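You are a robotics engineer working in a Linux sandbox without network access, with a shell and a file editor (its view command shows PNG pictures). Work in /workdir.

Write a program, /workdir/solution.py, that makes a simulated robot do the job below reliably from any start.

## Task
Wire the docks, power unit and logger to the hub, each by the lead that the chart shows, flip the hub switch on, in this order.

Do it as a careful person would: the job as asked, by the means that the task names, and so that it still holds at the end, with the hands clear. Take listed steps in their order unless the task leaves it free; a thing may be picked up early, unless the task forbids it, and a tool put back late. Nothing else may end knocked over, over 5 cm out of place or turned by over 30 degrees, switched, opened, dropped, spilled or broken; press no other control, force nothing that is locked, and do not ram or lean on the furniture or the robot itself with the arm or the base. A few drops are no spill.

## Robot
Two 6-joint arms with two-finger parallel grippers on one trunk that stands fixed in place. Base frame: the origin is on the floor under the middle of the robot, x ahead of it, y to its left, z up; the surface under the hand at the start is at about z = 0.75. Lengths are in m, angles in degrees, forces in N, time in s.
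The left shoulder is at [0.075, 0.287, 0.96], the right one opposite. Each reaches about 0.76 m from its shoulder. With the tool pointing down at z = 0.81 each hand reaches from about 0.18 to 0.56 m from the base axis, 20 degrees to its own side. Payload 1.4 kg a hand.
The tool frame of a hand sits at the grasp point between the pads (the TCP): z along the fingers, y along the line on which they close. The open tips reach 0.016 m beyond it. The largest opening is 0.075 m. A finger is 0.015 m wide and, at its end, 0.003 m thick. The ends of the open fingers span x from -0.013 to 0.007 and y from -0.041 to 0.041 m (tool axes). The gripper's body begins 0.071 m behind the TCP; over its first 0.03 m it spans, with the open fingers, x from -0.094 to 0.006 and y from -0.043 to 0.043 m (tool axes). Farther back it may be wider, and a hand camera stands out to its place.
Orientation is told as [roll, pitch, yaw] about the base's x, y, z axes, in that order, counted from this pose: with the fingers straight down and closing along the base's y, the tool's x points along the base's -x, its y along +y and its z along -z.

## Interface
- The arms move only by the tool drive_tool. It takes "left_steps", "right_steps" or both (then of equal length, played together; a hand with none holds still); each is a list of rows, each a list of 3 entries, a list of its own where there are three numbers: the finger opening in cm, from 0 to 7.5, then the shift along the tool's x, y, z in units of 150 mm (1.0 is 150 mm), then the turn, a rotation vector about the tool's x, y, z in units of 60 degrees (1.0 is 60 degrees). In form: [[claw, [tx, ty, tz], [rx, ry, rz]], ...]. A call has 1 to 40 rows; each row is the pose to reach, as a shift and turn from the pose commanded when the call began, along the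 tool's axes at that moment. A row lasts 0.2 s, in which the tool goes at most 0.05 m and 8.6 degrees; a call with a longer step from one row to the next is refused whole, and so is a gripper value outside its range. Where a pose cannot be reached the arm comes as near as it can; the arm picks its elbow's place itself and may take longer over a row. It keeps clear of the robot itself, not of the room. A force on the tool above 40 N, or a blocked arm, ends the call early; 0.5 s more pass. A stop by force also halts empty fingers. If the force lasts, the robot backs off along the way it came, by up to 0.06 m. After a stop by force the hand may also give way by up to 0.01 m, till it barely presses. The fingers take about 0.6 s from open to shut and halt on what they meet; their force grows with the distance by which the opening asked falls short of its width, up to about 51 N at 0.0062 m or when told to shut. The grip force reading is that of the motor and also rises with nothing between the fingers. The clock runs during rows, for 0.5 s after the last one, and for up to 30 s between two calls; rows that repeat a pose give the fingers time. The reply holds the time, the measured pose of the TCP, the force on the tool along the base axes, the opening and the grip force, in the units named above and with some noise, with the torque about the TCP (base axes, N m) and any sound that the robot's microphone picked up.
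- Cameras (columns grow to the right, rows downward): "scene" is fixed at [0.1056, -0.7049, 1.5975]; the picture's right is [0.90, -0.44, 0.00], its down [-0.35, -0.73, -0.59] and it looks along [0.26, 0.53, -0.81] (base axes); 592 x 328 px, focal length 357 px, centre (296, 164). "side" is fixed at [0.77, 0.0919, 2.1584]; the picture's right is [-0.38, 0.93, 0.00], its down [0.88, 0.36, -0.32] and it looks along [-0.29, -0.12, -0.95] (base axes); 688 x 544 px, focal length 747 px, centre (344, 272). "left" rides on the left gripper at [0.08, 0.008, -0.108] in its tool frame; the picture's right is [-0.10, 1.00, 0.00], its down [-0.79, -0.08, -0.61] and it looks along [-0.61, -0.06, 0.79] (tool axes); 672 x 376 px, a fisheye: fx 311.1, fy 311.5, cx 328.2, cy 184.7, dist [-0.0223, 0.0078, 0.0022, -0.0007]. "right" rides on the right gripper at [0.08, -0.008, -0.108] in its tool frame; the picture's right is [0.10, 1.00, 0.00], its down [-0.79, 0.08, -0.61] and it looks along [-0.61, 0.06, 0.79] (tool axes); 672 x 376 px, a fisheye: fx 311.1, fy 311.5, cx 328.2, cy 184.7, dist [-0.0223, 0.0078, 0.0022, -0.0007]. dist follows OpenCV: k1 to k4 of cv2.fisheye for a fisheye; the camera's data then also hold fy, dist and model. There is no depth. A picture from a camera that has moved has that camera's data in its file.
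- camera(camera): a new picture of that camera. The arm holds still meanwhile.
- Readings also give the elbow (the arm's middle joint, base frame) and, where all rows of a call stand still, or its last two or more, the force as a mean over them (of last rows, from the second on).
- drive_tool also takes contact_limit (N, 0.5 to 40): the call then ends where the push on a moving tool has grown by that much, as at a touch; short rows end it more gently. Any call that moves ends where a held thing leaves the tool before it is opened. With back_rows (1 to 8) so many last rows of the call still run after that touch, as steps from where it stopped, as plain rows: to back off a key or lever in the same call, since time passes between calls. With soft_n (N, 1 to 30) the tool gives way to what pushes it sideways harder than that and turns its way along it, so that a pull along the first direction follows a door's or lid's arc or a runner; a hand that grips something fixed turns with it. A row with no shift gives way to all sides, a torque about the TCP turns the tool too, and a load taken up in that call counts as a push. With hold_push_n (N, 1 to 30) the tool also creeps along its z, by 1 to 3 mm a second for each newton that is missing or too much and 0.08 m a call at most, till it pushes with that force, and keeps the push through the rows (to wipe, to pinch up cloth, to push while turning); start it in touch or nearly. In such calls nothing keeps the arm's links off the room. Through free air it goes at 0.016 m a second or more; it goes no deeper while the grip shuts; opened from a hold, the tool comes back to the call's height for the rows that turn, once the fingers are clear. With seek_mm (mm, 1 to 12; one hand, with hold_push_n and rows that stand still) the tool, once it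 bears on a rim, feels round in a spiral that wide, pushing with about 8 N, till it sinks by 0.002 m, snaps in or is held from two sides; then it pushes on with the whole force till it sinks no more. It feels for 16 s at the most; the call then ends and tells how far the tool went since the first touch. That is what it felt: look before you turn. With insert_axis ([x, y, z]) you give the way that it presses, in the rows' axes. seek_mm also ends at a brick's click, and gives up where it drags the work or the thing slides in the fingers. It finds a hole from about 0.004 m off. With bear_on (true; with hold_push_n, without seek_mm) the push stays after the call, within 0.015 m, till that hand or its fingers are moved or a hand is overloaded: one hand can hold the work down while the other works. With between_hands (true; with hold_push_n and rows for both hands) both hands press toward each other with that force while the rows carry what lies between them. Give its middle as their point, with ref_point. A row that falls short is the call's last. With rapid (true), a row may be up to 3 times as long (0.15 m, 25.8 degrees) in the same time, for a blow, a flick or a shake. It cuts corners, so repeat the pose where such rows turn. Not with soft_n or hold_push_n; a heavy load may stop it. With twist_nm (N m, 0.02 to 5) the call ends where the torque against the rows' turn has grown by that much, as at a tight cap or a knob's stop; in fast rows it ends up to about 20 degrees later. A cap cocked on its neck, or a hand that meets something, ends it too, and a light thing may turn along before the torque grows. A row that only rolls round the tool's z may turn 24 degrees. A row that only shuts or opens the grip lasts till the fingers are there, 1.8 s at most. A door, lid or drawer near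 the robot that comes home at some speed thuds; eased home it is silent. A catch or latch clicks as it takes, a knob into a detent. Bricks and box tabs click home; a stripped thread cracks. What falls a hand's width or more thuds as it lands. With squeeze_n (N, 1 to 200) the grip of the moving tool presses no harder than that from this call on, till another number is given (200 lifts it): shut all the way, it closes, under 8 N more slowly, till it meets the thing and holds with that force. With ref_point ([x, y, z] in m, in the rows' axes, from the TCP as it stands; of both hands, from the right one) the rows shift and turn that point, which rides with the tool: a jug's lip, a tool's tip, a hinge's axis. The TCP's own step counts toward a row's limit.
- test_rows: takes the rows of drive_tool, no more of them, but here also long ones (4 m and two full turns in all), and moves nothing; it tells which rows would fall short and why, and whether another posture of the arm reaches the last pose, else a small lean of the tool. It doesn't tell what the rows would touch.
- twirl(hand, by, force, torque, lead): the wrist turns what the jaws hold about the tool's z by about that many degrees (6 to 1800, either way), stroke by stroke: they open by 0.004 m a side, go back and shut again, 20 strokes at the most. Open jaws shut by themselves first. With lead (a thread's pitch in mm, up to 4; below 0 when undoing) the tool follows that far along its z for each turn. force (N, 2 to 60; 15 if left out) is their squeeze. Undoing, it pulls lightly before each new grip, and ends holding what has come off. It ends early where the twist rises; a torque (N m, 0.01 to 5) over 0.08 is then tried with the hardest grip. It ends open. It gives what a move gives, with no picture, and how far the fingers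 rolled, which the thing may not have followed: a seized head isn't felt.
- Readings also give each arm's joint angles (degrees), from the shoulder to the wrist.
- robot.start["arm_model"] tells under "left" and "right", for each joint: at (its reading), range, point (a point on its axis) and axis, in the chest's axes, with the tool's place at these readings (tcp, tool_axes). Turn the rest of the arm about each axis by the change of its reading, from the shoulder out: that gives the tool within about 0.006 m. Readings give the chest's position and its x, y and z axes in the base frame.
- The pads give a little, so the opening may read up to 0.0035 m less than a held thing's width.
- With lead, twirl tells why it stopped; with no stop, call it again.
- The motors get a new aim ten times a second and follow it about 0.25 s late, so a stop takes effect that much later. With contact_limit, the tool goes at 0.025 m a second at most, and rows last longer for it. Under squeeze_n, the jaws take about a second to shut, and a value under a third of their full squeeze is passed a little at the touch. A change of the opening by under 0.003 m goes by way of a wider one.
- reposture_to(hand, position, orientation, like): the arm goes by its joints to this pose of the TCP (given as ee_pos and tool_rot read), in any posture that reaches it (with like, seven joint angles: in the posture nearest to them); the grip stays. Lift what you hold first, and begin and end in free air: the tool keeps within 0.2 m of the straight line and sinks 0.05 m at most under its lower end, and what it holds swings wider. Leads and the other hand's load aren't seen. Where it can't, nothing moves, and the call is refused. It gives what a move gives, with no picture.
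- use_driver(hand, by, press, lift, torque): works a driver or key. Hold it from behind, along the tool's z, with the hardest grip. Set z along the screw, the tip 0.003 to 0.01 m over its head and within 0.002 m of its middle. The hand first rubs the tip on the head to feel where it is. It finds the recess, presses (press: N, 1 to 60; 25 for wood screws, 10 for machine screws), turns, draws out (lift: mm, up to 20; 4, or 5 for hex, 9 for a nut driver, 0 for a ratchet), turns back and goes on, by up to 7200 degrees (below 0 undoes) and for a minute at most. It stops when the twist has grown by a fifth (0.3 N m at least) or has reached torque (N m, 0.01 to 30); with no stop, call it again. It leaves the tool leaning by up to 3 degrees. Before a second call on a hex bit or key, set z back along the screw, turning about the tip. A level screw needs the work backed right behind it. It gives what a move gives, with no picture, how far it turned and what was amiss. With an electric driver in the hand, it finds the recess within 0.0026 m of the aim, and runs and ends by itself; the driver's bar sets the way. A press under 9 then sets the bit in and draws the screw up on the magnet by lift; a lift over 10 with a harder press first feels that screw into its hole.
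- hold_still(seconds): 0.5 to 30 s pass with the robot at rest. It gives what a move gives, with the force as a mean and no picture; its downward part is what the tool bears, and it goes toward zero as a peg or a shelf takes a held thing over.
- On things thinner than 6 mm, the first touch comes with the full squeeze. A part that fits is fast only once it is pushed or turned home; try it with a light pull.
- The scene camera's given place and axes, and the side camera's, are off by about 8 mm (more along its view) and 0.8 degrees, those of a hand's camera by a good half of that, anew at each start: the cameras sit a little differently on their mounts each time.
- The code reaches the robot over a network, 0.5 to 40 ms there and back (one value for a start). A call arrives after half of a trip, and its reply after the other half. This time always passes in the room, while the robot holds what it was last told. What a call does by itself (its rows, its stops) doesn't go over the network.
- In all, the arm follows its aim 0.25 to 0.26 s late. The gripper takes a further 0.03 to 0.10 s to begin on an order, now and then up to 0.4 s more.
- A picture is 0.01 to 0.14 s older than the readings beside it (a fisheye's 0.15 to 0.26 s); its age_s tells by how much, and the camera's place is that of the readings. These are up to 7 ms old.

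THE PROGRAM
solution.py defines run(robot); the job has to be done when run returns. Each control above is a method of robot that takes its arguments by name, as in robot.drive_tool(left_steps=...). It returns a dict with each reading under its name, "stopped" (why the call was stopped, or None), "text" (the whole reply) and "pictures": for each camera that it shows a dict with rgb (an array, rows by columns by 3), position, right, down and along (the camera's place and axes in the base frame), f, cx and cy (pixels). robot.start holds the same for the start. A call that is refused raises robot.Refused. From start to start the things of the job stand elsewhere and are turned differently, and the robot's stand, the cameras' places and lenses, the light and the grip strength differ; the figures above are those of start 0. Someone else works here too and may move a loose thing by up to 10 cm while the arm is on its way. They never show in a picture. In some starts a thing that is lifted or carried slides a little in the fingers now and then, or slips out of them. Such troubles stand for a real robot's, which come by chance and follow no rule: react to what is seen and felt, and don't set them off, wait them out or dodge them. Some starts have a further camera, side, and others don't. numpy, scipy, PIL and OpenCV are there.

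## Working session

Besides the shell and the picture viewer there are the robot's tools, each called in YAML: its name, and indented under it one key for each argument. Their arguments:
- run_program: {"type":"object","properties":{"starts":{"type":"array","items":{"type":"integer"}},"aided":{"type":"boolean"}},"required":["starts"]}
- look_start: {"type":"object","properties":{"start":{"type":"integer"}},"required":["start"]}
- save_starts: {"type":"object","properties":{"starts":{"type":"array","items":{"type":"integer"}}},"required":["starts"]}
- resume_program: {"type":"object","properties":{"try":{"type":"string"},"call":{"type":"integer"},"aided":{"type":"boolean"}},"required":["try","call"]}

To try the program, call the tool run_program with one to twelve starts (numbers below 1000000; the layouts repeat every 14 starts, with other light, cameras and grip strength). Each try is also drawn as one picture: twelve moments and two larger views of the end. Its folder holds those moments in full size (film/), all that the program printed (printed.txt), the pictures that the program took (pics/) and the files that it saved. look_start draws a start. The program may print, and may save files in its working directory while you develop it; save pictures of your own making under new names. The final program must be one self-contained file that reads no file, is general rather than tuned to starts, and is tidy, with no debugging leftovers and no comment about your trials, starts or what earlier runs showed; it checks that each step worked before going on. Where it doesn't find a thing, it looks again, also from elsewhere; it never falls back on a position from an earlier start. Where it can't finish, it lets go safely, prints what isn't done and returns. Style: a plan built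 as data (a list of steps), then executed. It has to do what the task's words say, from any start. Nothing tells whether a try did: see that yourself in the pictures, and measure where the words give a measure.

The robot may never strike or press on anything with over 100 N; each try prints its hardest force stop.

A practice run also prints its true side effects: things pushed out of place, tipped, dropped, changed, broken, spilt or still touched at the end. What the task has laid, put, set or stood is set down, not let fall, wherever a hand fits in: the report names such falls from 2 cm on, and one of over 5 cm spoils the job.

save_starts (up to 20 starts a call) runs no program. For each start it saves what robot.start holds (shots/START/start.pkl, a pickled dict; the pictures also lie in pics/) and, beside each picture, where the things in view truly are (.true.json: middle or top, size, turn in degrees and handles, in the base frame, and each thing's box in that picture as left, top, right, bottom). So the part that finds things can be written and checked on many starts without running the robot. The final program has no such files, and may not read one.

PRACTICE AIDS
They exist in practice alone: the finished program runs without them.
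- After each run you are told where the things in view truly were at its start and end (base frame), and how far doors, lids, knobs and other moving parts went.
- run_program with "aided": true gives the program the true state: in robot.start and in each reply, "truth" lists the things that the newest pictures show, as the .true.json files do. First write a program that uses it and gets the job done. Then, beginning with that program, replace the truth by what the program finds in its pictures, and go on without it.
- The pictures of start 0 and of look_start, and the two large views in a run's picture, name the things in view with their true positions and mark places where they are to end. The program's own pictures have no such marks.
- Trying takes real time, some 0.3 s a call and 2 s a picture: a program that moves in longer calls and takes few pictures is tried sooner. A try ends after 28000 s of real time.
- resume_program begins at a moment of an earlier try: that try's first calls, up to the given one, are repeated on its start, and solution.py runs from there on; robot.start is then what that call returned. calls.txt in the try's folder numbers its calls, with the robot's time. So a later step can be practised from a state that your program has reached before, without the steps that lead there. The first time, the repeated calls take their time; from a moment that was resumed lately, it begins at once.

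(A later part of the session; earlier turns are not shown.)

```bash
cd /workdir; cat src/a_geom.py src/d_plug.py
```

```text
import re
from contextlib import suppress
from functools import lru_cache
from itertools import takewhile

import cv2
import numpy as np
from scipy.ndimage import maximum_filter, uniform_filter
from scipy.spatial import ConvexHull
from scipy.spatial.transform import Rotation

X, Y, Z = np.eye(3)
HANDS = ("left", "right")
SIDE = {"left": 1, "right": -1}
OTHER = {"left": "right", "right": "left"}
RANDOM = np.random.default_rng(0)


class Trouble(Exception):
    """A step did not work."""


class Lost(Trouble):
    """A plug was not found."""


class Obstructed(Trouble):
    """The robot would be in its own way, so the move was not made."""


SETBACKS = (Trouble, ValueError, IndexError, cv2.error)  # a fit that breaks down is tried again, like any step


# ---------------------------------------------------------------- geometry

def norm(v):
    return np.sqrt(np.einsum("...i,...i", v, v))


def dot(a, b):
    return np.einsum("...i,...i", a, b)


def unit(v):
    v = np.asarray(v, float)
    return v / np.maximum(norm(v), 1e-12)[..., None]


def spin(vector):
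    """The rotation matrix of one rotation vector, or of many."""
    vector = np.asarray(vector, float)
    if vector.ndim == 1:
        return cv2.Rodrigues(vector)[0]
    return Rotation.from_rotvec(vector.reshape(-1, 3)).as_matrix().reshape(vector.shape + (3,))


def about(axis, degrees):
    return spin(np.radians(degrees)[..., None] * axis)


def rotvec(matrix):
    return Rotation.from_matrix(matrix).as_rotvec()


def shortest_turn(a, b):
    """The rotations that take the unit vectors a to b."""
    return Rotation.from_quat(np.concatenate([np.cross(a, b), 1 + 1e-9 + dot(a, b)[..., None]], -1))


def wrapped(degrees, whole=360):
    return (degrees + whole / 2) % whole - whole / 2


def degrees_between(a, b):
    return np.degrees(np.arccos(np.clip(dot(unit(a), unit(b)), -1, 1)))


class Pose:
    """A rigid placement, or a list of them: origin p, and the axes as the columns of R."""

    def __init__(self, p=(0, 0, 0), R=np.eye(3)):
        p, R = np.asarray(p, float), np.asarray(R, float)
        shape = np.broadcast_shapes(p.shape[:-1], R.shape[:-2])
        self.p, self.R = np.broadcast_to(p, shape + (3,)), np.broadcast_to(R, shape + (3, 3))
        self.x, self.y, self.z = (self.R[..., k] for k in range(3))

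    @staticmethod
    def from_axes(p, x, z):
        z = unit(z)
        x = unit(x - dot(x, z)[..., None] * z)
        return Pose(p, np.stack([x, np.cross(z, x), z], -1))

    @staticmethod
    def join(poses):
        return Pose(np.concatenate([a.p.reshape(-1, 3) for a in poses]),
                    np.concatenate([a.R.reshape(-1, 3, 3) for a in poses]))

    def __getitem__(self, index):
        return Pose(self.p[index], self.R[index])

    def __len__(self):
        return len(self.p)

    def __matmul__(self, other):
        if isinstance(other, Pose):
            return Pose(self.p + (self.R @ other.p[..., None])[..., 0], self.R @ other.R)
        other = np.asarray(other, float)
        return other @ self.R.swapaxes(-1, -2) + (self.p if other.ndim == 1 else self.p[..., None, :])

    def rotation(self):
        return Rotation.from_matrix(np.array(self.R))

    def inv(self):
        back = self.R.swapaxes(-1, -2)
        return Pose(-(back @ self.p[..., None])[..., 0], back)

    def shifted(self, offset):
        return Pose(self.p + offset, self.R)

    def backed(self, distance):
        return self.shifted(-np.asarray(distance)[..., None] * self.z)

    def turned(self, turn, point):
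        """Turned about one of its own points; the turn is in the outer axes."""
        return Pose(self @ point - turn @ self.R @ point, turn @ self.R)

    def angle_to(self, other):
        return np.degrees(np.arccos(np.clip(((self.R * other.R).sum((-1, -2)) - 1) / 2, -1, 1)))

    def nudged(self, twist):
        return Pose(self.p + twist[..., :3], spin(twist[..., 3:]) @ self.R)

    def minus(self, other):
        return np.concatenate([self.p - other.p, rotvec(self.R @ other.R.swapaxes(-1, -2))], -1)


def anneal(score, doubt, rounds=12, count=300, first=None):
    """The vector near zero, by the covariance doubt, with the best score; and that score.

    score takes many vectors, and how far the search has come, from 0 to 1.
    """
    prior, spread = np.linalg.inv(doubt), doubt
    middle = top = np.zeros(len(doubt))
    for k in range(rounds):
        tries = RANDOM.multivariate_normal(middle, spread, count if k else first or count, check_valid="ignore")
        tries[:2] = middle, top
        scores = score(tries, k / (rounds - 1)) - 0.5 * dot(tries @ prior, tries)
        best = tries[np.argsort(-scores)[:count // 7]]
        top = best[0]
        best = best[np.sort(np.argsort(dot((best - top) @ prior, best - top))[:count // 10])]
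        weights = np.linspace(1, 0.1, len(best))
        middle = weights @ best / weights.sum()
        spread = 0.2 * spread * (k > 0 or not first) + (weights * (best - top).T) @ (best - top) / weights.sum()
    return top, float(scores.max())


DOWN = np.diag([-1.0, 1.0, -1.0])


def tool_axes(yaw, lean):
    """Fingers down, then leaned to point toward the heading yaw."""
    return about(Z, yaw) @ about(Y, -lean) @ DOWN


def box_corners(low, high):
    return np.array([[x, y, z] for x in (low[0], high[0]) for y in (low[1], high[1])
                     for z in (low[2], high[2])], float)


class Solid:
    """A convex body: its faces as planes, and points along its edges."""

    def __init__(self, corners, spacing=0.02):
        hull = ConvexHull(corners)
        self.planes = np.unique(hull.equations.round(6), axis=0)
        ends = {tuple(sorted(face[[k, k - 1]])) for face in hull.simplices for k in range(3)}
        runs = [np.linspace(a, b, int(norm(a - b) / spacing) + 2) for a, b in hull.points[list(ends)]]
        self.points = np.unique(np.concatenate(runs).round(5), axis=0)

    def distance(self, points):
        planes = self.planes.astype(points.dtype)
        return (planes[:, :3] @ points.reshape(-1, 3).T + planes[:, 3:]).max(0).reshape(points.shape[:-1])

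    def hit(self, origin, rays, margin=0.0):
        """How far each ray runs before it enters the body."""
        slope = rays @ self.planes[:, :3].T.astype(rays.dtype) + 1e-9
        reach = (margin - self.planes[:, :3] @ origin - self.planes[:, 3]).astype(rays.dtype) / slope
        enter, leave = np.where(slope < 0, reach, -9).max(-1), np.where(slope > 0, reach, 9).min(-1)
        return np.where((leave > enter) & (enter > 0), enter, 9)


@lru_cache(None)
def box_solid(*box):
    return Solid(box_corners(box[:3], box[3:]))


def box_distance(points, boxes):
    """From each point to the nearest of these upright boxes, each given by two corners."""
    flat = points.reshape(-1, 3).T.astype(np.float32, order="C")
    nearest = np.full(flat.shape[1], 9, np.float32)
    for box in boxes.astype(np.float32)[..., None]:
        out = np.maximum(box[:3] - flat, flat - box[3:])
        np.minimum(nearest, np.sqrt((np.maximum(out, 0) ** 2).sum(0)) + np.minimum(out.max(0), 0), out=nearest)
    return nearest.reshape(points.shape[:-1])


def ball_distance(points, middles, radii):
    """From each point to the nearest of these balls."""
    squares = dot(points, points)[..., None] - 2 * points @ middles.swapaxes(-1, -2) + dot(middles, middles)[..., None, :]
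    return (np.sqrt(np.maximum(squares, 0)) - radii).min(-1)


# ---------------------------------------------------------------- the plugs
# A plug's frame lies in the face of its body from which the metal end stands out. z points
# to the tip, x along the wide side.

BODY = 0.025
MIDDLE = np.array([0, 0, -BODY / 2])
CORD_END = np.array([0, 0, -0.035])
CORD = 0.29
END_FOR_END = Pose(2 * MIDDLE, about(Y, 180))


def prism_edges(width, thickness, bevel, z0, z1, taper=1.0):
    """The edges of a bevelled bar: both ends, and the normals of the faces on the left and right."""
    x, y = width / 2, thickness / 2
    ring = np.array([[x, y - bevel, 0], [x - bevel, y, 0], [bevel - x, y, 0], [-x, y - bevel, 0]])
    ring, after = np.vstack([ring, -ring]), np.roll(np.arange(8), -1)
    low, high = taper * ring + z0 * Z, ring + z1 * Z
    faces, caps = unit(np.cross(low[after] - low, high - low)), np.tile(Z, (8, 1))
    return np.concatenate([np.stack(edges, 1) for edges in ((low[after], high[after], faces, faces[after]),
                                                            (high, high[after], caps, faces),
                                                            (low, low[after], faces, -caps))])


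class Plug:
    """A kind of plug: width, thickness and bevel of its body and its metal end, and that end's length."""

    def __init__(self, name, body, metal, length):
        self.name, self.size, self.tip, self.round = name, np.array(body[:2]), length * Z, body[0] == body[1]
        parts = [prism_edges(*body, -BODY, 0), prism_edges(0.007, 0.007, 0.002, CORD_END[2], -BODY, 0.65),
                 prism_edges(*metal, 0, length)]
        self.edges, self.part = np.concatenate(parts), np.repeat([0, 1, 2], 24)
        self.corners, self.ends = np.unique(self.edges[:, :2].reshape(-1, 3).round(6), axis=0, return_inverse=True)
        self.crease = (np.abs(self.edges[:, 2:, 1]).max(1) > 0.9) & (self.part == 0) & (not self.round)
        self.body = np.array([[*-self.size / 2, -BODY], [*self.size / 2, 0]])
        self.metal = np.array([[x * metal[0], 0, z * length] for x in (-0.3, 0, 0.3) for z in (0.2, 0.4, 0.6, 0.85)])


USB_A = Plug("USB-A", (0.0158, 0.0086, 0.0007), (0.012, 0.0045, 0.0003), 0.0095)
USB_C = Plug("USB-C", (0.0127, 0.008, 0.0006), (0.0085, 0.0028, 0.0008), 0.007)
USB_B = Plug("USB-B", (0.015, 0.0123, 0.0008), (0.012, 0.008, 0.002), 0.012)
BARREL = Plug("barrel", (0.0107, 0.0107, 0.0031), (0.0053, 0.0053, 0.0015), 0.010)


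class View:
    """A picture made ready to judge poses of a plug near a place, in the frame that origin is the pose of.

    In a hand's shade a white plug looks like the table. There only what is unlike the tone at the place counts.
    """

    def __init__(self, picture, colour, place, origin=Pose(), slack=0.0007, in_hand=False):
        self.picture, self.camera = picture, origin.inv() @ picture.pose
        self.distance = norm(place - self.camera.p)
        scale = picture.focal[0] / self.distance
        self.slack = slack * scale
        behind, covered = (cv2.resize(mask.astype(np.uint8), picture.log.shape[1::-1], interpolation=cv2.INTER_NEAREST) > 0
                           for mask in (picture.behind[colour], picture.depth < self.distance + 0.01))
        if in_hand and colour == "white":
            pixels = picture.project(place + RANDOM.normal(0, 0.003, (200, 3)), self.camera)
            free, tones = picture.sees(pixels, self.distance + 0.01), hues(picture.log)
            tones -= np.median(picture.sample(pixels[free] if free.sum() > 10 else pixels, tones), 0)
            like = -0.5 * np.clip(np.maximum(np.abs(tones[..., 2]) / 0.2 - 0.8, norm(tones[..., :2]) / 0.2 - 0.7), 0, 1)
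        else:
            like = picture.likeness(colour) - 0.5
            block = np.ones((int(0.012 * scale) * 2 + 3,) * 2, np.uint8)
            behind |= cv2.morphologyEx((like > -0.2).astype(np.uint8), cv2.MORPH_OPEN, block) > 0
        known = ~np.where(like > 0, behind, covered)
        self.like = like * known
        self.weight, self.vivid = 0.1 if colour == "white" else 0.2, colour in DOCK_Y
        amounts = np.dstack([self.like, known, np.ones_like(like)])
        self.sums = (np.cumsum(amounts, 1) - amounts / 2).astype(np.float32)
        self.layers = np.dstack([picture.log, ~covered]).astype(np.float32)

    def evidence(self, plug, poses, shifts=0.0, blur=1.0):
        """For each pose: colour in the outline, its area in view, colour on the metal, sharp edges and all edges in view."""
        seen = self.camera.inv() @ poses
        eye = seen.inv().p
        corners, metal = ((self.picture.project(seen @ points, Pose()) + shifts).astype(np.float32)
                          for points in (plug.corners, plug.metal))
        left, right = (eye @ plug.edges[:, k].T > dot(plug.edges[:, 0], plug.edges[:, k]) for k in (2, 3))
        pose, edge = np.nonzero(((left != right) | left & plug.crease) & (seen.p[:, 2:] > 0.08))
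        start = corners[pose, plug.ends[2 * edge]]
        run, outline = corners[pose, plug.ends[2 * edge + 1]] - start, right[pose, edge] * 1.0 - left[pose, edge]
        pixels = start[:, None] + run[:, None] * np.linspace(0.1, 0.9, 5, dtype=np.float32)[:, None]

        def total(amount):
            return np.bincount(pose, amount, len(poses))

        middles = np.where([True, False], corners.mean(1)[pose, None], pixels)
        across = self.picture.sample(pixels, self.sums) - self.picture.sample(middles, self.sums)
        inside, plastic = outline * run[:, 1] * across.mean(1).T, plug.part[edge] < 2
        crossings = (plug.body[:, None, None] - plug.metal) / (eye[:, None] - plug.metal + 1e-9)
        enter, leave = crossings.min(0).max(-1), crossings.max(0).min(-1)
        before, behind, like = (leave > enter) & (enter < 0), (leave > enter) & (enter > 0), self.picture.sample(metal, self.like)
        stray = (before * like + self.vivid * ~behind * np.maximum(like, 0)).mean(1) * total(inside[2] * ~plastic)
        aside = (blur * unit(run)[:, None, ::-1] * [1, -1]).astype(np.float32)
        one, two = (self.picture.sample(pixels + s * aside, self.layers) for s in (1, -1))
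        free = one[..., 3] * two[..., 3]
        contrast = norm(np.einsum("nkc,nk->nc", (one - two)[..., :3], free)) / (free.sum(1) + 0.1)
        shown = np.where(outline != 0, 1, 0.4) * np.where(plastic, 1, 1 - behind.mean(1)[pose])
        length = shown * norm(run) * free.mean(1)
        return (total(inside[0] * plastic), total(inside[1] * plastic), stray,
                total(length * contrast / (contrast + 0.2 * blur)), total(length))

    def score(self, plug, poses, shifts=0.0, blur=1.0):
        colour, _, stray, sharp, length = self.evidence(plug, poses, shifts, blur)
        return self.weight * (colour - stray) + 0.6 * (sharp - 0.3 * length)

    def agreement(self, plug, pose):
        """How well the colour fills the outline, from -1 to 1, and how sharp the edges are, from 0 to 1."""
        shifts = 0.5 * np.stack(np.meshgrid(range(-4, 5), range(-4, 5)), -1).reshape(-1, 1, 2)
        poses = pose.shifted(np.zeros((len(shifts), 3)))
        best = self.score(plug, poses, shifts).argmax()
        colour, area, _, sharp, length = (amount[best] for amount in self.evidence(plug, poses, shifts))
        return 2 * colour / max(area, 30), sharp / max(length, 30)


def fit_plug(plug, views, guess, spread, extra=lambda poses: 0, rounds=14, count=250):
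    """The plug's pose near the guess, and its score.

    spread is the doubt of the body's middle along the plug's axes, and about them in degrees.
    """
    def poses(v):
        turn = spin(v[..., 3:6])
        return guess @ Pose(v[..., :3] + MIDDLE - turn @ MIDDLE, turn)

    def score(v, progress):
        tried = poses(v)
        return extra(tried) + sum(view.score(plug, tried, v[:, None, 6 + 2 * k:8 + 2 * k], max(1, 2.5 - 2.5 * progress))
                                  for k, view in enumerate(views))

    turns = np.radians(spread[3:]) * [1, 1, 0.01 if plug.round else 1]
    spread = np.concatenate([spread[:3], turns, np.repeat([view.slack for view in views], 2)])
    best, points = anneal(score, np.diag(spread ** 2), rounds, count, 3 * count)
    return poses(best), points


def resting(plug):
    """A score for lying on the table, most likely flat."""
    def score(poses):
        low = (poses @ plug.corners)[..., 2].min(-1)
        rolled = np.minimum(np.abs(poses.x[:, 2]), np.abs(poses.y[:, 2]) + 0.08) * (not plug.round)
        tipped = np.hypot(poses.z[:, 2], rolled)
        return 8 * np.exp(-(tipped / 0.1) ** 2 - (low / 0.002) ** 2) - (np.minimum(low, 0) / 0.001) ** 2 - 2 * np.tanh(low / 0.01)
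    return score


def fit_resting(plug, views, starts):
    """The pose and score of a loose plug near one of these starts, whichever way it is rolled."""
    def best_of(poses):
        return max((fit_plug(plug, views, pose, [0.002, 0.002, 0.002, 8, 8, 20], resting(plug), 12, 150) for pose in poses),
                   key=lambda fit: fit[1])

    first = best_of([*starts, starts[-1] @ END_FOR_END])
    if plug.round:
        return first
    return max(first, best_of(first[0] @ Pose(R=about(Z, roll)) for roll in (50, 90, 130)), key=lambda fit: fit[1])


def search_plugs(plug, colour, pictures, allowed, most):
    """Plugs of this colour in pictures from above, the likeliest first, each as score and pose."""
    yaws, heights = np.meshgrid(np.arange(0, 360, 20), [plug.size[1] / 2, 0.016, 0.032, 0.05, 0.075, 0.105])
    turns = about(Z, yaws.ravel()) @ about(X, np.where(heights.ravel() > 0.01, 112, 90))
    views = [View(picture, colour, picture.pose.p * [1, 1, 0.1], slack=0.0012) for picture in pictures]
    seeds = []
    for view, picture in zip(views, pictures):
        blobs = uniform_filter(np.maximum(view.like, 0), 7) - uniform_filter(picture.likeness(colour), 25) / 2
        rows, columns = np.nonzero((blobs == maximum_filter(blobs, 15)) & (blobs > 0.03))
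        rays = picture.ray(np.column_stack([columns, rows])[np.argsort(-blobs[rows, columns])])
        spots = picture.pose.p + rays[:, None] * ((picture.pose.p[2] - heights.ravel()) / np.maximum(-rays[:, 2:], 0.01))[..., None]
        for spot in spots[allowed(spots).any(1)][:12]:
            poses = Pose(spot - turns @ MIDDLE, turns)[allowed(spot)]
            scores = resting(plug)(poses) + sum(view.score(plug, poses, blur=2) for view in views)
            seeds.append((scores.max(), poses[scores.argmax()]))
    found = []
    for _, seed in sorted(seeds, key=lambda s: -s[0]):
        if len(found) < most and all(norm(seed @ MIDDLE - pose @ MIDDLE) > 0.015 for _, pose in found):
            fits = [fit_plug(plug, views, start, [0.003, 0.004, 0.003, 12, 12, 20], resting(plug), 9, 150)[::-1]
                    for start in (seed, seed @ END_FOR_END)]
            found.append(max(fits, key=lambda fit: fit[0]))
    return sorted(found, key=lambda fit: -fit[0])


def slack_lead(start, out, end, into):
    """Points along a lead that leaves its two ends in these directions."""
    t, reach = np.linspace(0, 1, 30)[:, None], np.linspace(0.02, 0.25, 24)[:, None, None]
    curves = ((1 - t) ** 3 * start + 3 * t * (1 - t) ** 2 * (start + reach * out)
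              + 3 * t * t * (1 - t) * (end + reach * into) + t ** 3 * end)
    curves[..., 2] = np.maximum(curves[..., 2], 0.002)
    return curves[np.abs(norm(np.diff(curves, axis=1)).sum(1) - CORD).argmin()]


def trace_lead(curve, colour, pictures):
    """Bends the curve onto the lead in these pictures."""
    t = np.linspace(0, np.pi, len(curve))[:, None]
    bumps, maps = np.sin(t * [1, 2, 3]) * np.sin(t) ** 0.7, []
    for picture in pictures:
        view = View(picture, colour, curve.mean(0))
        away = cv2.distanceTransform((view.like < 0.01).astype(np.uint8), cv2.DIST_L2, 3)
        maps.append(np.where(view.like == 0, np.minimum(away, 4), away))

    def score(v, progress):
        curves = curve + bumps @ v.reshape(-1, 3, 3)
        seen = sum(np.exp(-picture.sample(picture.project(curves), away) / (12 - 8 * progress)).sum(-1)
                   for picture, away in zip(pictures, maps))
        stretch = norm(np.diff(curves, axis=1)).sum(1) - CORD
        return seen - (stretch / 0.015) ** 2 + 200 * np.minimum(curves[..., 2], 0).sum(-1)

    bends = anneal(score, np.diag(np.repeat([0.035, 0.02, 0.012], 3) ** 2), 14, 300, 2000)[0]
    return curve + bumps @ bends.reshape(3, 3)
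```

```bash
cd /workdir; sed -n 1,380p src/g_job.py
```

```text
# ---------------------------------------------------------------- the job

LEARNING_POSES = [(-0.09, 0.06, 0.18, 0, 12), (-0.04, 0.12, 0.13, -20, 10), (-0.05, 0.1, 0.1, 0, 30),
                  (-0.03, 0.05, 0.09, -40, 35), (0, 0.1, 0.1, -70, 25), (-0.02, 0.05, 0.1, 20, 35),
                  (-0.12, 0.05, 0.12, -10, 15)]
FLEX = 0.00035  # how far the arm yields unseen for each newton that it presses with
# For each try at a socket: the way along which the tip first pushes leads aside, how wide it feels round, the hardest press.
TRIES = [(None, 0.004, 14), (None, 0.006, 14), (X, 0.005, 18), (Y, 0.007, 22), (-X, 0.006, 22)]
PAD_GIVE = 0.001
LEAST_FILL = {**dict.fromkeys(DOCK_Y, 0.2), "black": 0.5, "white": -0.45}
LEAST_SHARPNESS = 0.41


def from_above(sights):
    return -6 * sights[:, 2]


def staleness(sights, used):
    """How much these lines of sight resemble those that were used."""
    return sum(np.exp(-(degrees_between(sights, sight) / 25) ** 2) for sight in used)


def pinched(plug, pose, gap):
    """Where the pads bring a plug that was at this pose in the hand, and which of its axes they close along."""
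    near_metal = (pose.inv() @ PAD)[2] > -0.01  # there a gap that fits the wrong side means that only the metal is held
    misfit = np.abs(gap + PAD_GIVE - plug.size) + (np.abs(pose.R[1, :2]) < 0.45) * (1 if near_metal else 0.0003)
    if misfit.min() > 0.0018:
        raise Trouble(f"the fingers are {1000 * gap:.1f} mm apart, which does not fit the plug")
    side, along = misfit.argmin(), unit(pose.z * [1, 0, 1])
    across = np.copysign(1, pose.R[1, side]) * Y
    return Pose.from_axes(pose @ MIDDLE * [1, 0, 1] + BODY / 2 * along, np.cross(across, along) if side else across, along), side


class Job:
    """The steps of the plan.

    ends lists the plugs that belong into sockets so far. seated holds, for each socket that is done,
    its load and the plug's pose.
    """

    def __init__(self, robot):
        self.rig, self.planner = Rig(robot), None
        self.arms, self.ends, self.seated, self.arches = self.rig.arms, [], {}, {}

    @property
    def holder(self):
        return next((arm for arm in self.arms.values() if arm.load), None)

    def calibrate(self):
        """Lets each hand find the devices from many sides, which tells where the hand truly is."""
        self.withdraw()
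        for hand, arm in self.arms.items():
            side, pictures = SIDE[hand], []
            for x, y, z, yaw, lean in takewhile(lambda _: len(arm.model.sightings) < ENOUGH_SIGHTINGS, LEARNING_POSES * 2):
                tools = Pose([x, side * y, z], tool_axes(side * yaw, lean)).shifted(np.linspace(0, -0.12, 9)[:, None] * X)
                with suppress(Trouble):
                    arm.travel(tools[np.minimum(arm.model.room(tools), 6).argmax()])
                pictures.append(arm.look())
                note(hand, pictures[-1].quality, tw(pictures[-1].pose.minus(pictures[-1].guess)))  #D
            for y in (0.05, 0.3):
                with suppress(Trouble):
                    arm.travel(arm.viewpoint(np.array([-0.16, side * y, 0]), 0.3, from_above, alone=True)[1])
                pictures.append(arm.look())
            if len(arm.model.sightings) < ENOUGH_SIGHTINGS:
                raise Trouble(f"the {hand} camera did not find the devices")
            arm.model.learn_tips(pictures, arm.gap)
            note(hand, len(arm.model.sightings), mm(arm.model.terms[:3]), np.degrees(arm.model.terms[3:12]).round(1), mm(arm.model.terms[18:21]))  #D
            arm.opening = 0.025
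            self.withdraw()
        self.planner = Planner(self.rig)

    def look_at(self, target, distance, liking):
        options = [(*arm.viewpoint(target, distance, liking, alone=True), arm) for arm in self.arms.values()]
        _, tool, arm = min(options, key=lambda option: option[0] + 0.5 * option[2].resting)
        if tool is None:
            raise Trouble("no hand can get a view of that place")
        arm.other.rest()
        arm.travel(tool)
        return arm.look()

    def find(self, load, leniency):
        """Looks for the loose plug, first where it is expected; returns its pose and pictures of it."""
        places = [spot for spot in SURVEY if not load.fast or norm(spot - load.far) < CORD + 0.05]
        for spot in [load.spot, *sorted(places, key=lambda spot: norm(spot - load.spot))]:
            above = self.look_at(spot + 0.03 * Z, 0.285, from_above)
            found = search_plugs(load.plug, load.colour, [above], load.may_lie_at, 4)
            note('search', load.colour, mm(spot), above.quality, [(round(s), mm(p @ MIDDLE).round().tolist()) for s, p in found])  #D
            for score, guess in found[:2]:
                if score > (8 if load.colour == "white" else 20) and load.may_lie_at(guess @ MIDDLE):
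                    pose, pictures, ruled_out = self.inspect(load, guess, above, leniency)
                    if pictures:
                        return pose, [above, *pictures]
                    load.strike(guess @ MIDDLE, 1 + ruled_out)
                    load.strike(pose @ MIDDLE, 1 + 2 * ruled_out)
        load.strikes = NOWHERE
        raise Lost(f"the {load.colour} lead's {load.plug.name} plug was not found")

    def trace(self, load, pose, pictures):
        """Notes the course of a lead that stands in a socket and has its loose plug at this pose."""
        if load.fast:
            self.rig.lead = trace_lead(slack_lead(pose @ CORD_END, -pose.z, load.far, Z), load.colour, pictures)[3:]

    def inspect(self, load, pose, above, leniency):
        """Takes a close look at what may be the plug. Returns its pose, two pictures if it is, and whether it surely is not."""
        ray, pictures, convincing, spurned = unit(pose @ MIDDLE - above.pose.p), [above], None, []
        kinds = (USB_A, USB_C) if load.colour in DOCK_Y and not load.fast else (load.plug,)
        least_fill = LEAST_FILL[load.colour] - 3 * leniency
        pose = pose.shifted(ray * max((pose @ MIDDLE)[2] - 0.015, 0) / max(-ray[2], 0.3))
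        self.trace(load, pose, pictures)

        def framed(picture):
            return picture.sees(picture.project(pose @ (1.3 * load.plug.corners)), norm(pose.p - picture.pose.p) - 0.02).mean() > 0.84

        def aslant(sights):
            apart = sum(np.minimum(degrees_between(sights, pose.p - picture.pose.p), 40) / 12 for picture in pictures + spurned)
            steep = np.minimum(-sights[:, 2], 0.65 if pictures else 1)
            return apart + 5 * steep - 1.5 * np.abs(sights @ pose.z) - np.maximum(sights[:, 1], 0)

        def along_ray(spots):
            return load.may_lie_at(spots) & (norm(np.cross(spots - above.pose.p, ray)) < 0.025)

        for _ in range(3):
            spurned += [picture for picture in pictures if not framed(picture)]
            pictures = [picture for picture in pictures if framed(picture)][-1:]
            pictures.append(self.look_at(pose @ MIDDLE, 0.2, aslant))
            starts = [pose] + [pose for _, pose in search_plugs(load.plug, load.colour, pictures, along_ray, 1)]
            views = [View(picture, load.colour, starts[-1] @ MIDDLE) for picture in pictures]
            fits = [(*fit_resting(plug, views, starts), plug) for plug in kinds]
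            pose, _, plug = max(fits, key=lambda fit: fit[1])
            fill, sharpness = np.transpose([view.agreement(plug, pose) for view in views])
            note('inspect', plug.name, desc(pose), [round(f[1]) for f in fits], np.round([fill, sharpness], 2).T.tolist(), pictures[-1].quality)  #D
            show('inspect', views, plug, pose, starts[-1])  #D
            if not load.may_lie_at(pose @ MIDDLE):
                return pose, None, True
            if framed(pictures[-1]) and (fill[-1] < least_fill or sharpness[-1] < LEAST_SHARPNESS - leniency):
                if convincing is None:
                    return pose, None, True
                pose, convincing, spurned = convincing, None, spurned + [pictures.pop()]
            elif framed(pictures[-1]) and sharpness[-1] > 0.57:
                convincing = pose
            if sum(map(framed, pictures)) == 2 and fill[0] > least_fill - 0.4 and sharpness[0] > LEAST_SHARPNESS - 0.07 - leniency:
                return (pose, pictures, False) if plug is load.plug else (pose, None, True)
        return pose, None, False

    def pick(self, load, leniency):
        plug = load.plug
        pose, pictures = self.find(load, leniency)
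        load.twist, load.far = 0.0, load.far if load.fast else None
        load.follow(pose)
        load.socket = max(load.sockets, key=lambda socket: norm(SOCKETS[socket] - load.far))
        self.trace(load, pose, pictures)
        move = self.planner.plan(load, pose, pictures=pictures[1:])
        if not move:
            raise Lost(f"the {load.colour} plug lies where no hand can take it")
        arm, grip = move["arm"], pose.inv() @ move["tool"]
        arm.other.rest()
        arm.opening = move["width"] + move["play"]
        arm.travel(above_table(move["tool"], arm.opening).backed(STAND_OFF))
        arm.failures.append((arm.model.joints(move["tool"]), 25))
        load.strike(pose @ MIDDLE, 1)
        views = [View(picture, load.colour, pose @ MIDDLE, slack=slack)
                 for picture, slack in zip([*pictures[1:], arm.look()], (0.0015, 0.001, 0.0003))]
        pose = fit_plug(plug, views, pose, [0.0015, 0.0015, 0.0015, 4, 4, 8], resting(plug))[0]
        fill, sharpness = views[-1].agreement(plug, pose)
        note('pregrasp', desc(pose), np.round([fill, sharpness], 2), 'grip slant', degrees_between(grip.z, Z).round(), mm(grip @ PAD), mm(arm.opening), 'roll', np.degrees(np.arcsin((pose @ grip).y[2])).round())  #D
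        show('pregrasp', views, plug, pose, pose)  #D
        if fill < LEAST_FILL[load.colour] - 0.5 or sharpness < LEAST_SHARPNESS - 0.1 - leniency:
            raise Trouble(f"the {load.colour} plug is no longer where it was")
        wide, tool = (above_table(pose @ grip, opening) for opening in (arm.opening, move["width"] + SNUG))
        arm.settle(wide.backed(0.015), 0.0015, tries=3)
        arm.settle(wide.backed(0.004), 0.0015, 0.5, tries=1)
        if norm(wide.p - tool.p) > 0.0008:
            arm.drive([arm.model.joints(wide) + arm.sag])
            arm.grip(move["width"] + SNUG)
        if (tool @ FINGERTIP)[2] < 0.008:
            arm.drive([arm.pressing(tool.backed(-0.002), FINGERTIP, -force * Z) + arm.sag for force in (0, 1, 2)])
        else:
            arm.settle(tool, shake=0.5, tries=1)
        note('at grasp', tw(arm.pose.minus(tool)))  #D
        gap = arm.grip(0)
        note('gap', mm(gap))  #D
        load.pose, arm.load = pinched(plug, tool.inv() @ pose, gap)[0], load
        load.doubt, load.suspect, load.moves, load.strikes = 2.2, False, 0, load.strikes[:-1]
        arm.failures.pop()
        arm.slide(tool.backed(STAND_OFF))

    def fit_in_hand(self, arm, views, may_turn):
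        """The plug's pose in the hand. It seldom slides and hardly ever turns, so these need strong evidence."""
        load, fits = arm.load, []
        guess, side = pinched(load.plug, load.pose, arm.gap)
        cases = [(guess, 0.001 * load.doubt, 1.6 * load.doubt, 0), (guess, 0.0045, 3, 12)]
        cases += [(guess, 0.005, 18, 18), (guess, 0.005, 18, 18), (guess @ END_FOR_END, 0.003, 12, 30)] * may_turn
        for start, slide, turn, handicap in cases:
            loose = np.arange(3) != side
            pose, score = fit_plug(load.plug, views, start, np.concatenate([np.where(loose, slide, 0.0004), np.where(loose, 1.5, turn)]))
            fits.append((score - handicap * (len(views) / 2) ** 0.5, pose))
        pose = max(fits, key=lambda fit: fit[0])[1]
        agreement = np.array([view.agreement(load.plug, pose) for view in views[-2:]])  #D
        note('measure', arm.hand, mm(arm.gap), mm(pose @ MIDDLE - load.pose @ MIDDLE), np.degrees(pose.minus(load.pose)[3:]).round(1), 'slant', degrees_between(pose.z, Z).round(), [round(f[0]) for f in fits], agreement.round(2).tolist(), [v.picture.quality for v in views[-2:]])  #D
        show('measure', views[-2:], load.plug, pose, guess)  #D
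        return pose

    def measure(self, arm, sights=None):
        """Finds how the plug sits in the hand, by both hands' cameras, and returns their pictures.

        sights is given where the other hand watches from the side. Only then can a turn be told,
        and a great change is looked at from a second side before it is believed.
        """
        load, views = arm.load, []
        while True:
            pictures = [arm.look(), arm.other.look()]
            views += [View(picture, load.colour, load.pose @ MIDDLE, pictures[0].tool, slack, in_hand=True)
                      for picture, slack in zip(pictures, (0.0003, 0.0013))]
            pose = self.fit_in_hand(arm, views, may_turn=sights is not None)
            if sights is None or len(views) > 2 or pose.angle_to(load.pose) < 10 and norm(pose.p - load.pose.p) < 0.005:
                load.pose, load.doubt = pose, 1
                return pictures
            self.watch(arm, sights)

    def locate(self, load, pictures, slacks):
        """Where the plug in hand is on the bench, by the pictures that measured it."""
        pose = pictures[0].tool @ load.pose
        views = [View(picture, load.colour, pose @ MIDDLE, slack=slack, in_hand=True) for picture, slack in zip(pictures, slacks)]
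        return fit_plug(load.plug, views, pose, [0.0012, 0.0012, 0.0012, 1, 1, 1])[0]

    def hand_over(self, giver, step):
        load, taker, grips = giver.load, giver.other, step["grips"]
        plug, width = load.plug, float(grip_gap(load.plug, grips[0]))
        tool = step["place"] @ load.pose.inv()
        if giver.nearness(giver.model.joints(tool)) > 1 + giver.nearness(giver.model.joints(tool), alone=True):
            taker.rest()
        giver.travel(tool)
        taker.opening = width + PLAY
        taker.travel((giver.pose @ load.pose @ grips[step["station"]]).backed(STAND_OFF))
        pictures = self.measure(giver)
        pose, load.suspect = self.locate(load, pictures, (0.001, 0.0001)), True
        costs = squeeze(hands_apart(plug, load.pose.inv(), grips)) + step["onward"]
        note('handover', costs.round(1), step['station'])  #D
        if not costs.min() < step["onward"][step["station"]] + 12:
            raise Trouble("there is no room on the plug for the other hand")
        grip = grips[costs.argmin()]
        tool = taker.pose @ pictures[1].tool.inv() @ pose @ grip
        taker.failures.append((taker.model.joints(tool), 25))
        taker.settle(tool.backed(0.025), 0.0012, tries=3)
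        taker.settle(tool, 0.001, 0.5, tries=2)
        glance(self.rig, 'meet')  #D
        taken = pinched(plug, grip.inv(), taker.grip(0))[0]
        note('taken', mm(taker.gap), tw(taker.pose.minus(tool)))  #D
        taker.failures.pop()
        leaving = giver.pose.backed(STAND_OFF)
        load.pose, load.doubt, load.suspect = taken, 1.7, False
        giver.load, taker.load = None, load
        giver.grip(giver.gap + PLAY)
        giver.slide(leaving)
        self.measure(taker)
        giver.back_off()

    def in_plain_view(self, colour, points, sights):
        """For each line of sight, the share of the points that are not hidden and have nothing of this colour behind them."""
        alike = self.rig.boxes[[colour in paints for paints in self.rig.paints]]
        return 1 - np.mean([hidden(point - 0.012 * sights, point - sights, self.rig.boxes)
                            | hidden(point + 0.015 * sights, point + sights, alike) for point in points], 0)

    def watch(self, arm, sights):
        """Lets the other hand look from the side at the plug in this one, along a new line of sight that is added to sights."""
        load, watcher = arm.load, arm.other
        points = arm.pose @ load.pose @ np.outer([0.01, -0.002, -0.014], Z)
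        leads = np.vstack([self.rig.lead[3:], self.rig.cords])

        def sideways(lines):
            crossed = np.exp(-(degrees_between(lines[:, None], points[1] - leads).min(1) / 12) ** 2)
            return (4 * np.minimum(np.abs(lines @ arm.pose.y), 0.8) - 6 * np.maximum(np.abs(lines[:, 2] + 0.42) - 0.15, 0)
                    + 3 * self.in_plain_view(load.colour, points, lines) - 2 * staleness(lines, sights) - crossed)

        cost, tool = watcher.viewpoint(points[0], 0.225, sideways, alone=False)
        note('watch', round(cost, 1), 'twist', round(load.twist), unit(points[0] - tool @ LENS).round(2), watcher.risk(watcher.model.joints(tool)).round(1))  #D
        if tool is None:
            raise Trouble("the other hand cannot get a view of the plug")
        watcher.travel(tool)
        sights.append(points[0] - tool @ LENS)
        glance(self.rig, 'hover')  #D

    def aim_at(self, arm, seat, sights):
        """Measures the plug against its socket. Returns the tool's pose with the tip at the mouth, and the tip in the tool's frame."""
        load = arm.load
        for _ in range(3):
            before, pictures = load.pose, self.measure(arm, sights)
            corners = pictures[0].tool @ load.pose @ load.plug.corners
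            slacks = [0.0002 if centre_on_mouth(picture, load.socket, corners) else slack
                      for picture, slack in zip(pictures, (0.0004, 0.0008))]
            carried = arm.pose.inv() @ self.locate(load, pictures, slacks)
            tool, tip = seat.backed(load.plug.tip[2]) @ carried.inv(), carried @ load.plug.tip
            note('aim', slacks, *[getattr(p, 'mouth', None) for p in pictures], 'refit', mm(arm.pose @ tip - pictures[0].tool @ load.pose @ load.plug.tip), 'off', mm(arm.pose @ tip - seat.p))  #D
            if before.angle_to(load.pose) < 6:
                break
            if self.planner.seating(arm, load.plug, seat, Pose.join([load.pose.inv()])) > 12:
                raise Trouble(f"the {load.colour} plug has turned in the fingers")
            arm.settle(tool.shifted(0.012 * Z), point=tip, tries=1)
        return tool, tip

    def insert(self, arm, seat):
        load, sights, outcomes = arm.load, [], []
        tool = seat.backed(load.plug.tip[2]) @ load.pose.inv()
        descent = arm.model.joints(tool.shifted([0.05 * Z, 0 * Z]))
        if (arm.nearness(descent) - arm.nearness(descent, alone=True)).max() > 1:
            arm.other.rest()
        arm.travel(tool.shifted(0.045 * Z))
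        arm.settle(tool.shifted(0.012 * Z), tries=1)
        for attempt, (sweep, width, hardest) in enumerate(TRIES):
            if attempt % 2 == 0:
                self.watch(arm, sights)
            tool, tip = self.aim_at(arm, seat, sights)
            if sweep is not None:
                way = tool.shifted([0.012 * (Z - sweep), 0.002 * Z - 0.012 * sweep, 0.002 * Z + 0.012 * sweep])
                arm.drive(arm.model.joints(way) + arm.sag, 0.006)
            outcomes.append(self.press(arm, tool, tip, width, hardest))
            if "home" in outcomes:
                return self.let_go(arm, seat)
            arm.settle(tool.shifted(0.01 * Z), point=tip, tries=1)
            if outcomes.count("jammed") == 2:
                break
        arm.failures.append((arm.q, 25))
        raise Trouble(f"the {load.colour} plug did not go into the socket {load.socket}")

    def press(self, arm, tool, tip, width, hardest):
        """Presses the plug's tip down from this pose. Returns "home" if it snapped in, else "jammed" or "missed".

        If need be the tip feels round for the socket. A plug that jams on its way in is let align itself
        in a light grip, and is then rocked.
        """
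        load, length, depths = arm.load, arm.load.plug.tip[2], []

        def pushing(depth, force, aside=0 * X, tilt=0 * X):
            pose = tool.turned(spin(tilt), tip).shifted(width * aside - depth * Z)
            return arm.pressing(pose, tip, 1.5 * aside - force * Z) + arm.sag

        def sunk(force):
            way = tool @ tip - arm.pose @ tip
            return way[2] - FLEX * force if norm(way[:2]) < 0.0035 + width else -1

        def home(way):
            said = arm.drive(way + [pushing(0.005, 4), pushing(0.006, 6)], pressing=True)
            depths.append(np.clip(sunk(0), 0, 0.004))
            note(name, mm(arm.pose @ tip - tool @ tip), 'snap' in said, arm.reading('force'))  #D
            for force in range(10, hardest + 1, 4):
                if "snap" in said or "blocked" in said or sunk(force - 4) < (-0.0005 if force == 10 else 0.0005):
                    break
                said = arm.drive([pushing(length, force)] * 2, pressing=True)
                note('home', force, mm(arm.pose @ tip - tool @ tip), 'snap' in said, arm.reading('force'))  #D
            return "snap" in said

        radii = np.concatenate([np.linspace(0.3, 1.1, round(4200 * width)), [0.6, 0.3]])
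        spiral = about(Z, RANDOM.uniform(0, 360) + 51.0 * np.arange(len(radii))) @ X * radii[:, None]
        straight = [pushing(depth, force) for depth, force in ((0, 0), (0.002, 0), (0.003, 1), (0.004, 2))]
        arm.settle(tool.shifted(0.003 * Z), 0.0007, point=tip)
        name = 'press'  #D
        if home(straight):
            return "home"
        name = 'wiggle'  #D
        tool = tool.shifted(0.8 * min(depths[0] - 0.0025, 0) * unit(tool.z * [1, 1, 0]))  # an early touch: the tip is farther out
        if home([pushing(depths[0], 3, aside) for aside in spiral]):
            return "home"
        arm.drive([pushing(0.005, 2)] * 2, pressing=True)
        note('relaxed', mm(sunk(2)))  #D
        jammed = sunk(2) > 0.002
        if jammed:
            arm.drive([arm.q + arm.sag] * 2)
            arm.grip(0, rows=5, squeeze_n=3)
            arm.grip(0, rows=5, squeeze_n=200)
            tilts = 0.07 * about(Z, 60.0 * np.arange(12)) @ X + 0.04 * np.cos(2.4 * np.arange(12))[:, None] * Z
            said = arm.drive([pushing(0.7 * length, 6)] + [pushing(length, 11, tilt=tilt) for tilt in tilts], pressing=True)
            note('rocked', mm(arm.pose @ tip - tool @ tip), 'snap' in said, mm(arm.gap))  #D
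            name = 'again'  #D
            if "snap" in said or home([]):
                return "home"
        show('missed', [View(a.look(), arm.load.colour, tool @ tip) for a in (arm, arm.other)], arm.load.plug, arm.pose @ arm.load.pose, tool)  #D
        load.doubt = 2
        arm.drive(straight[1::-1] + [pushing(-0.005, -2)])
        return "jammed" if jammed else "missed"
```

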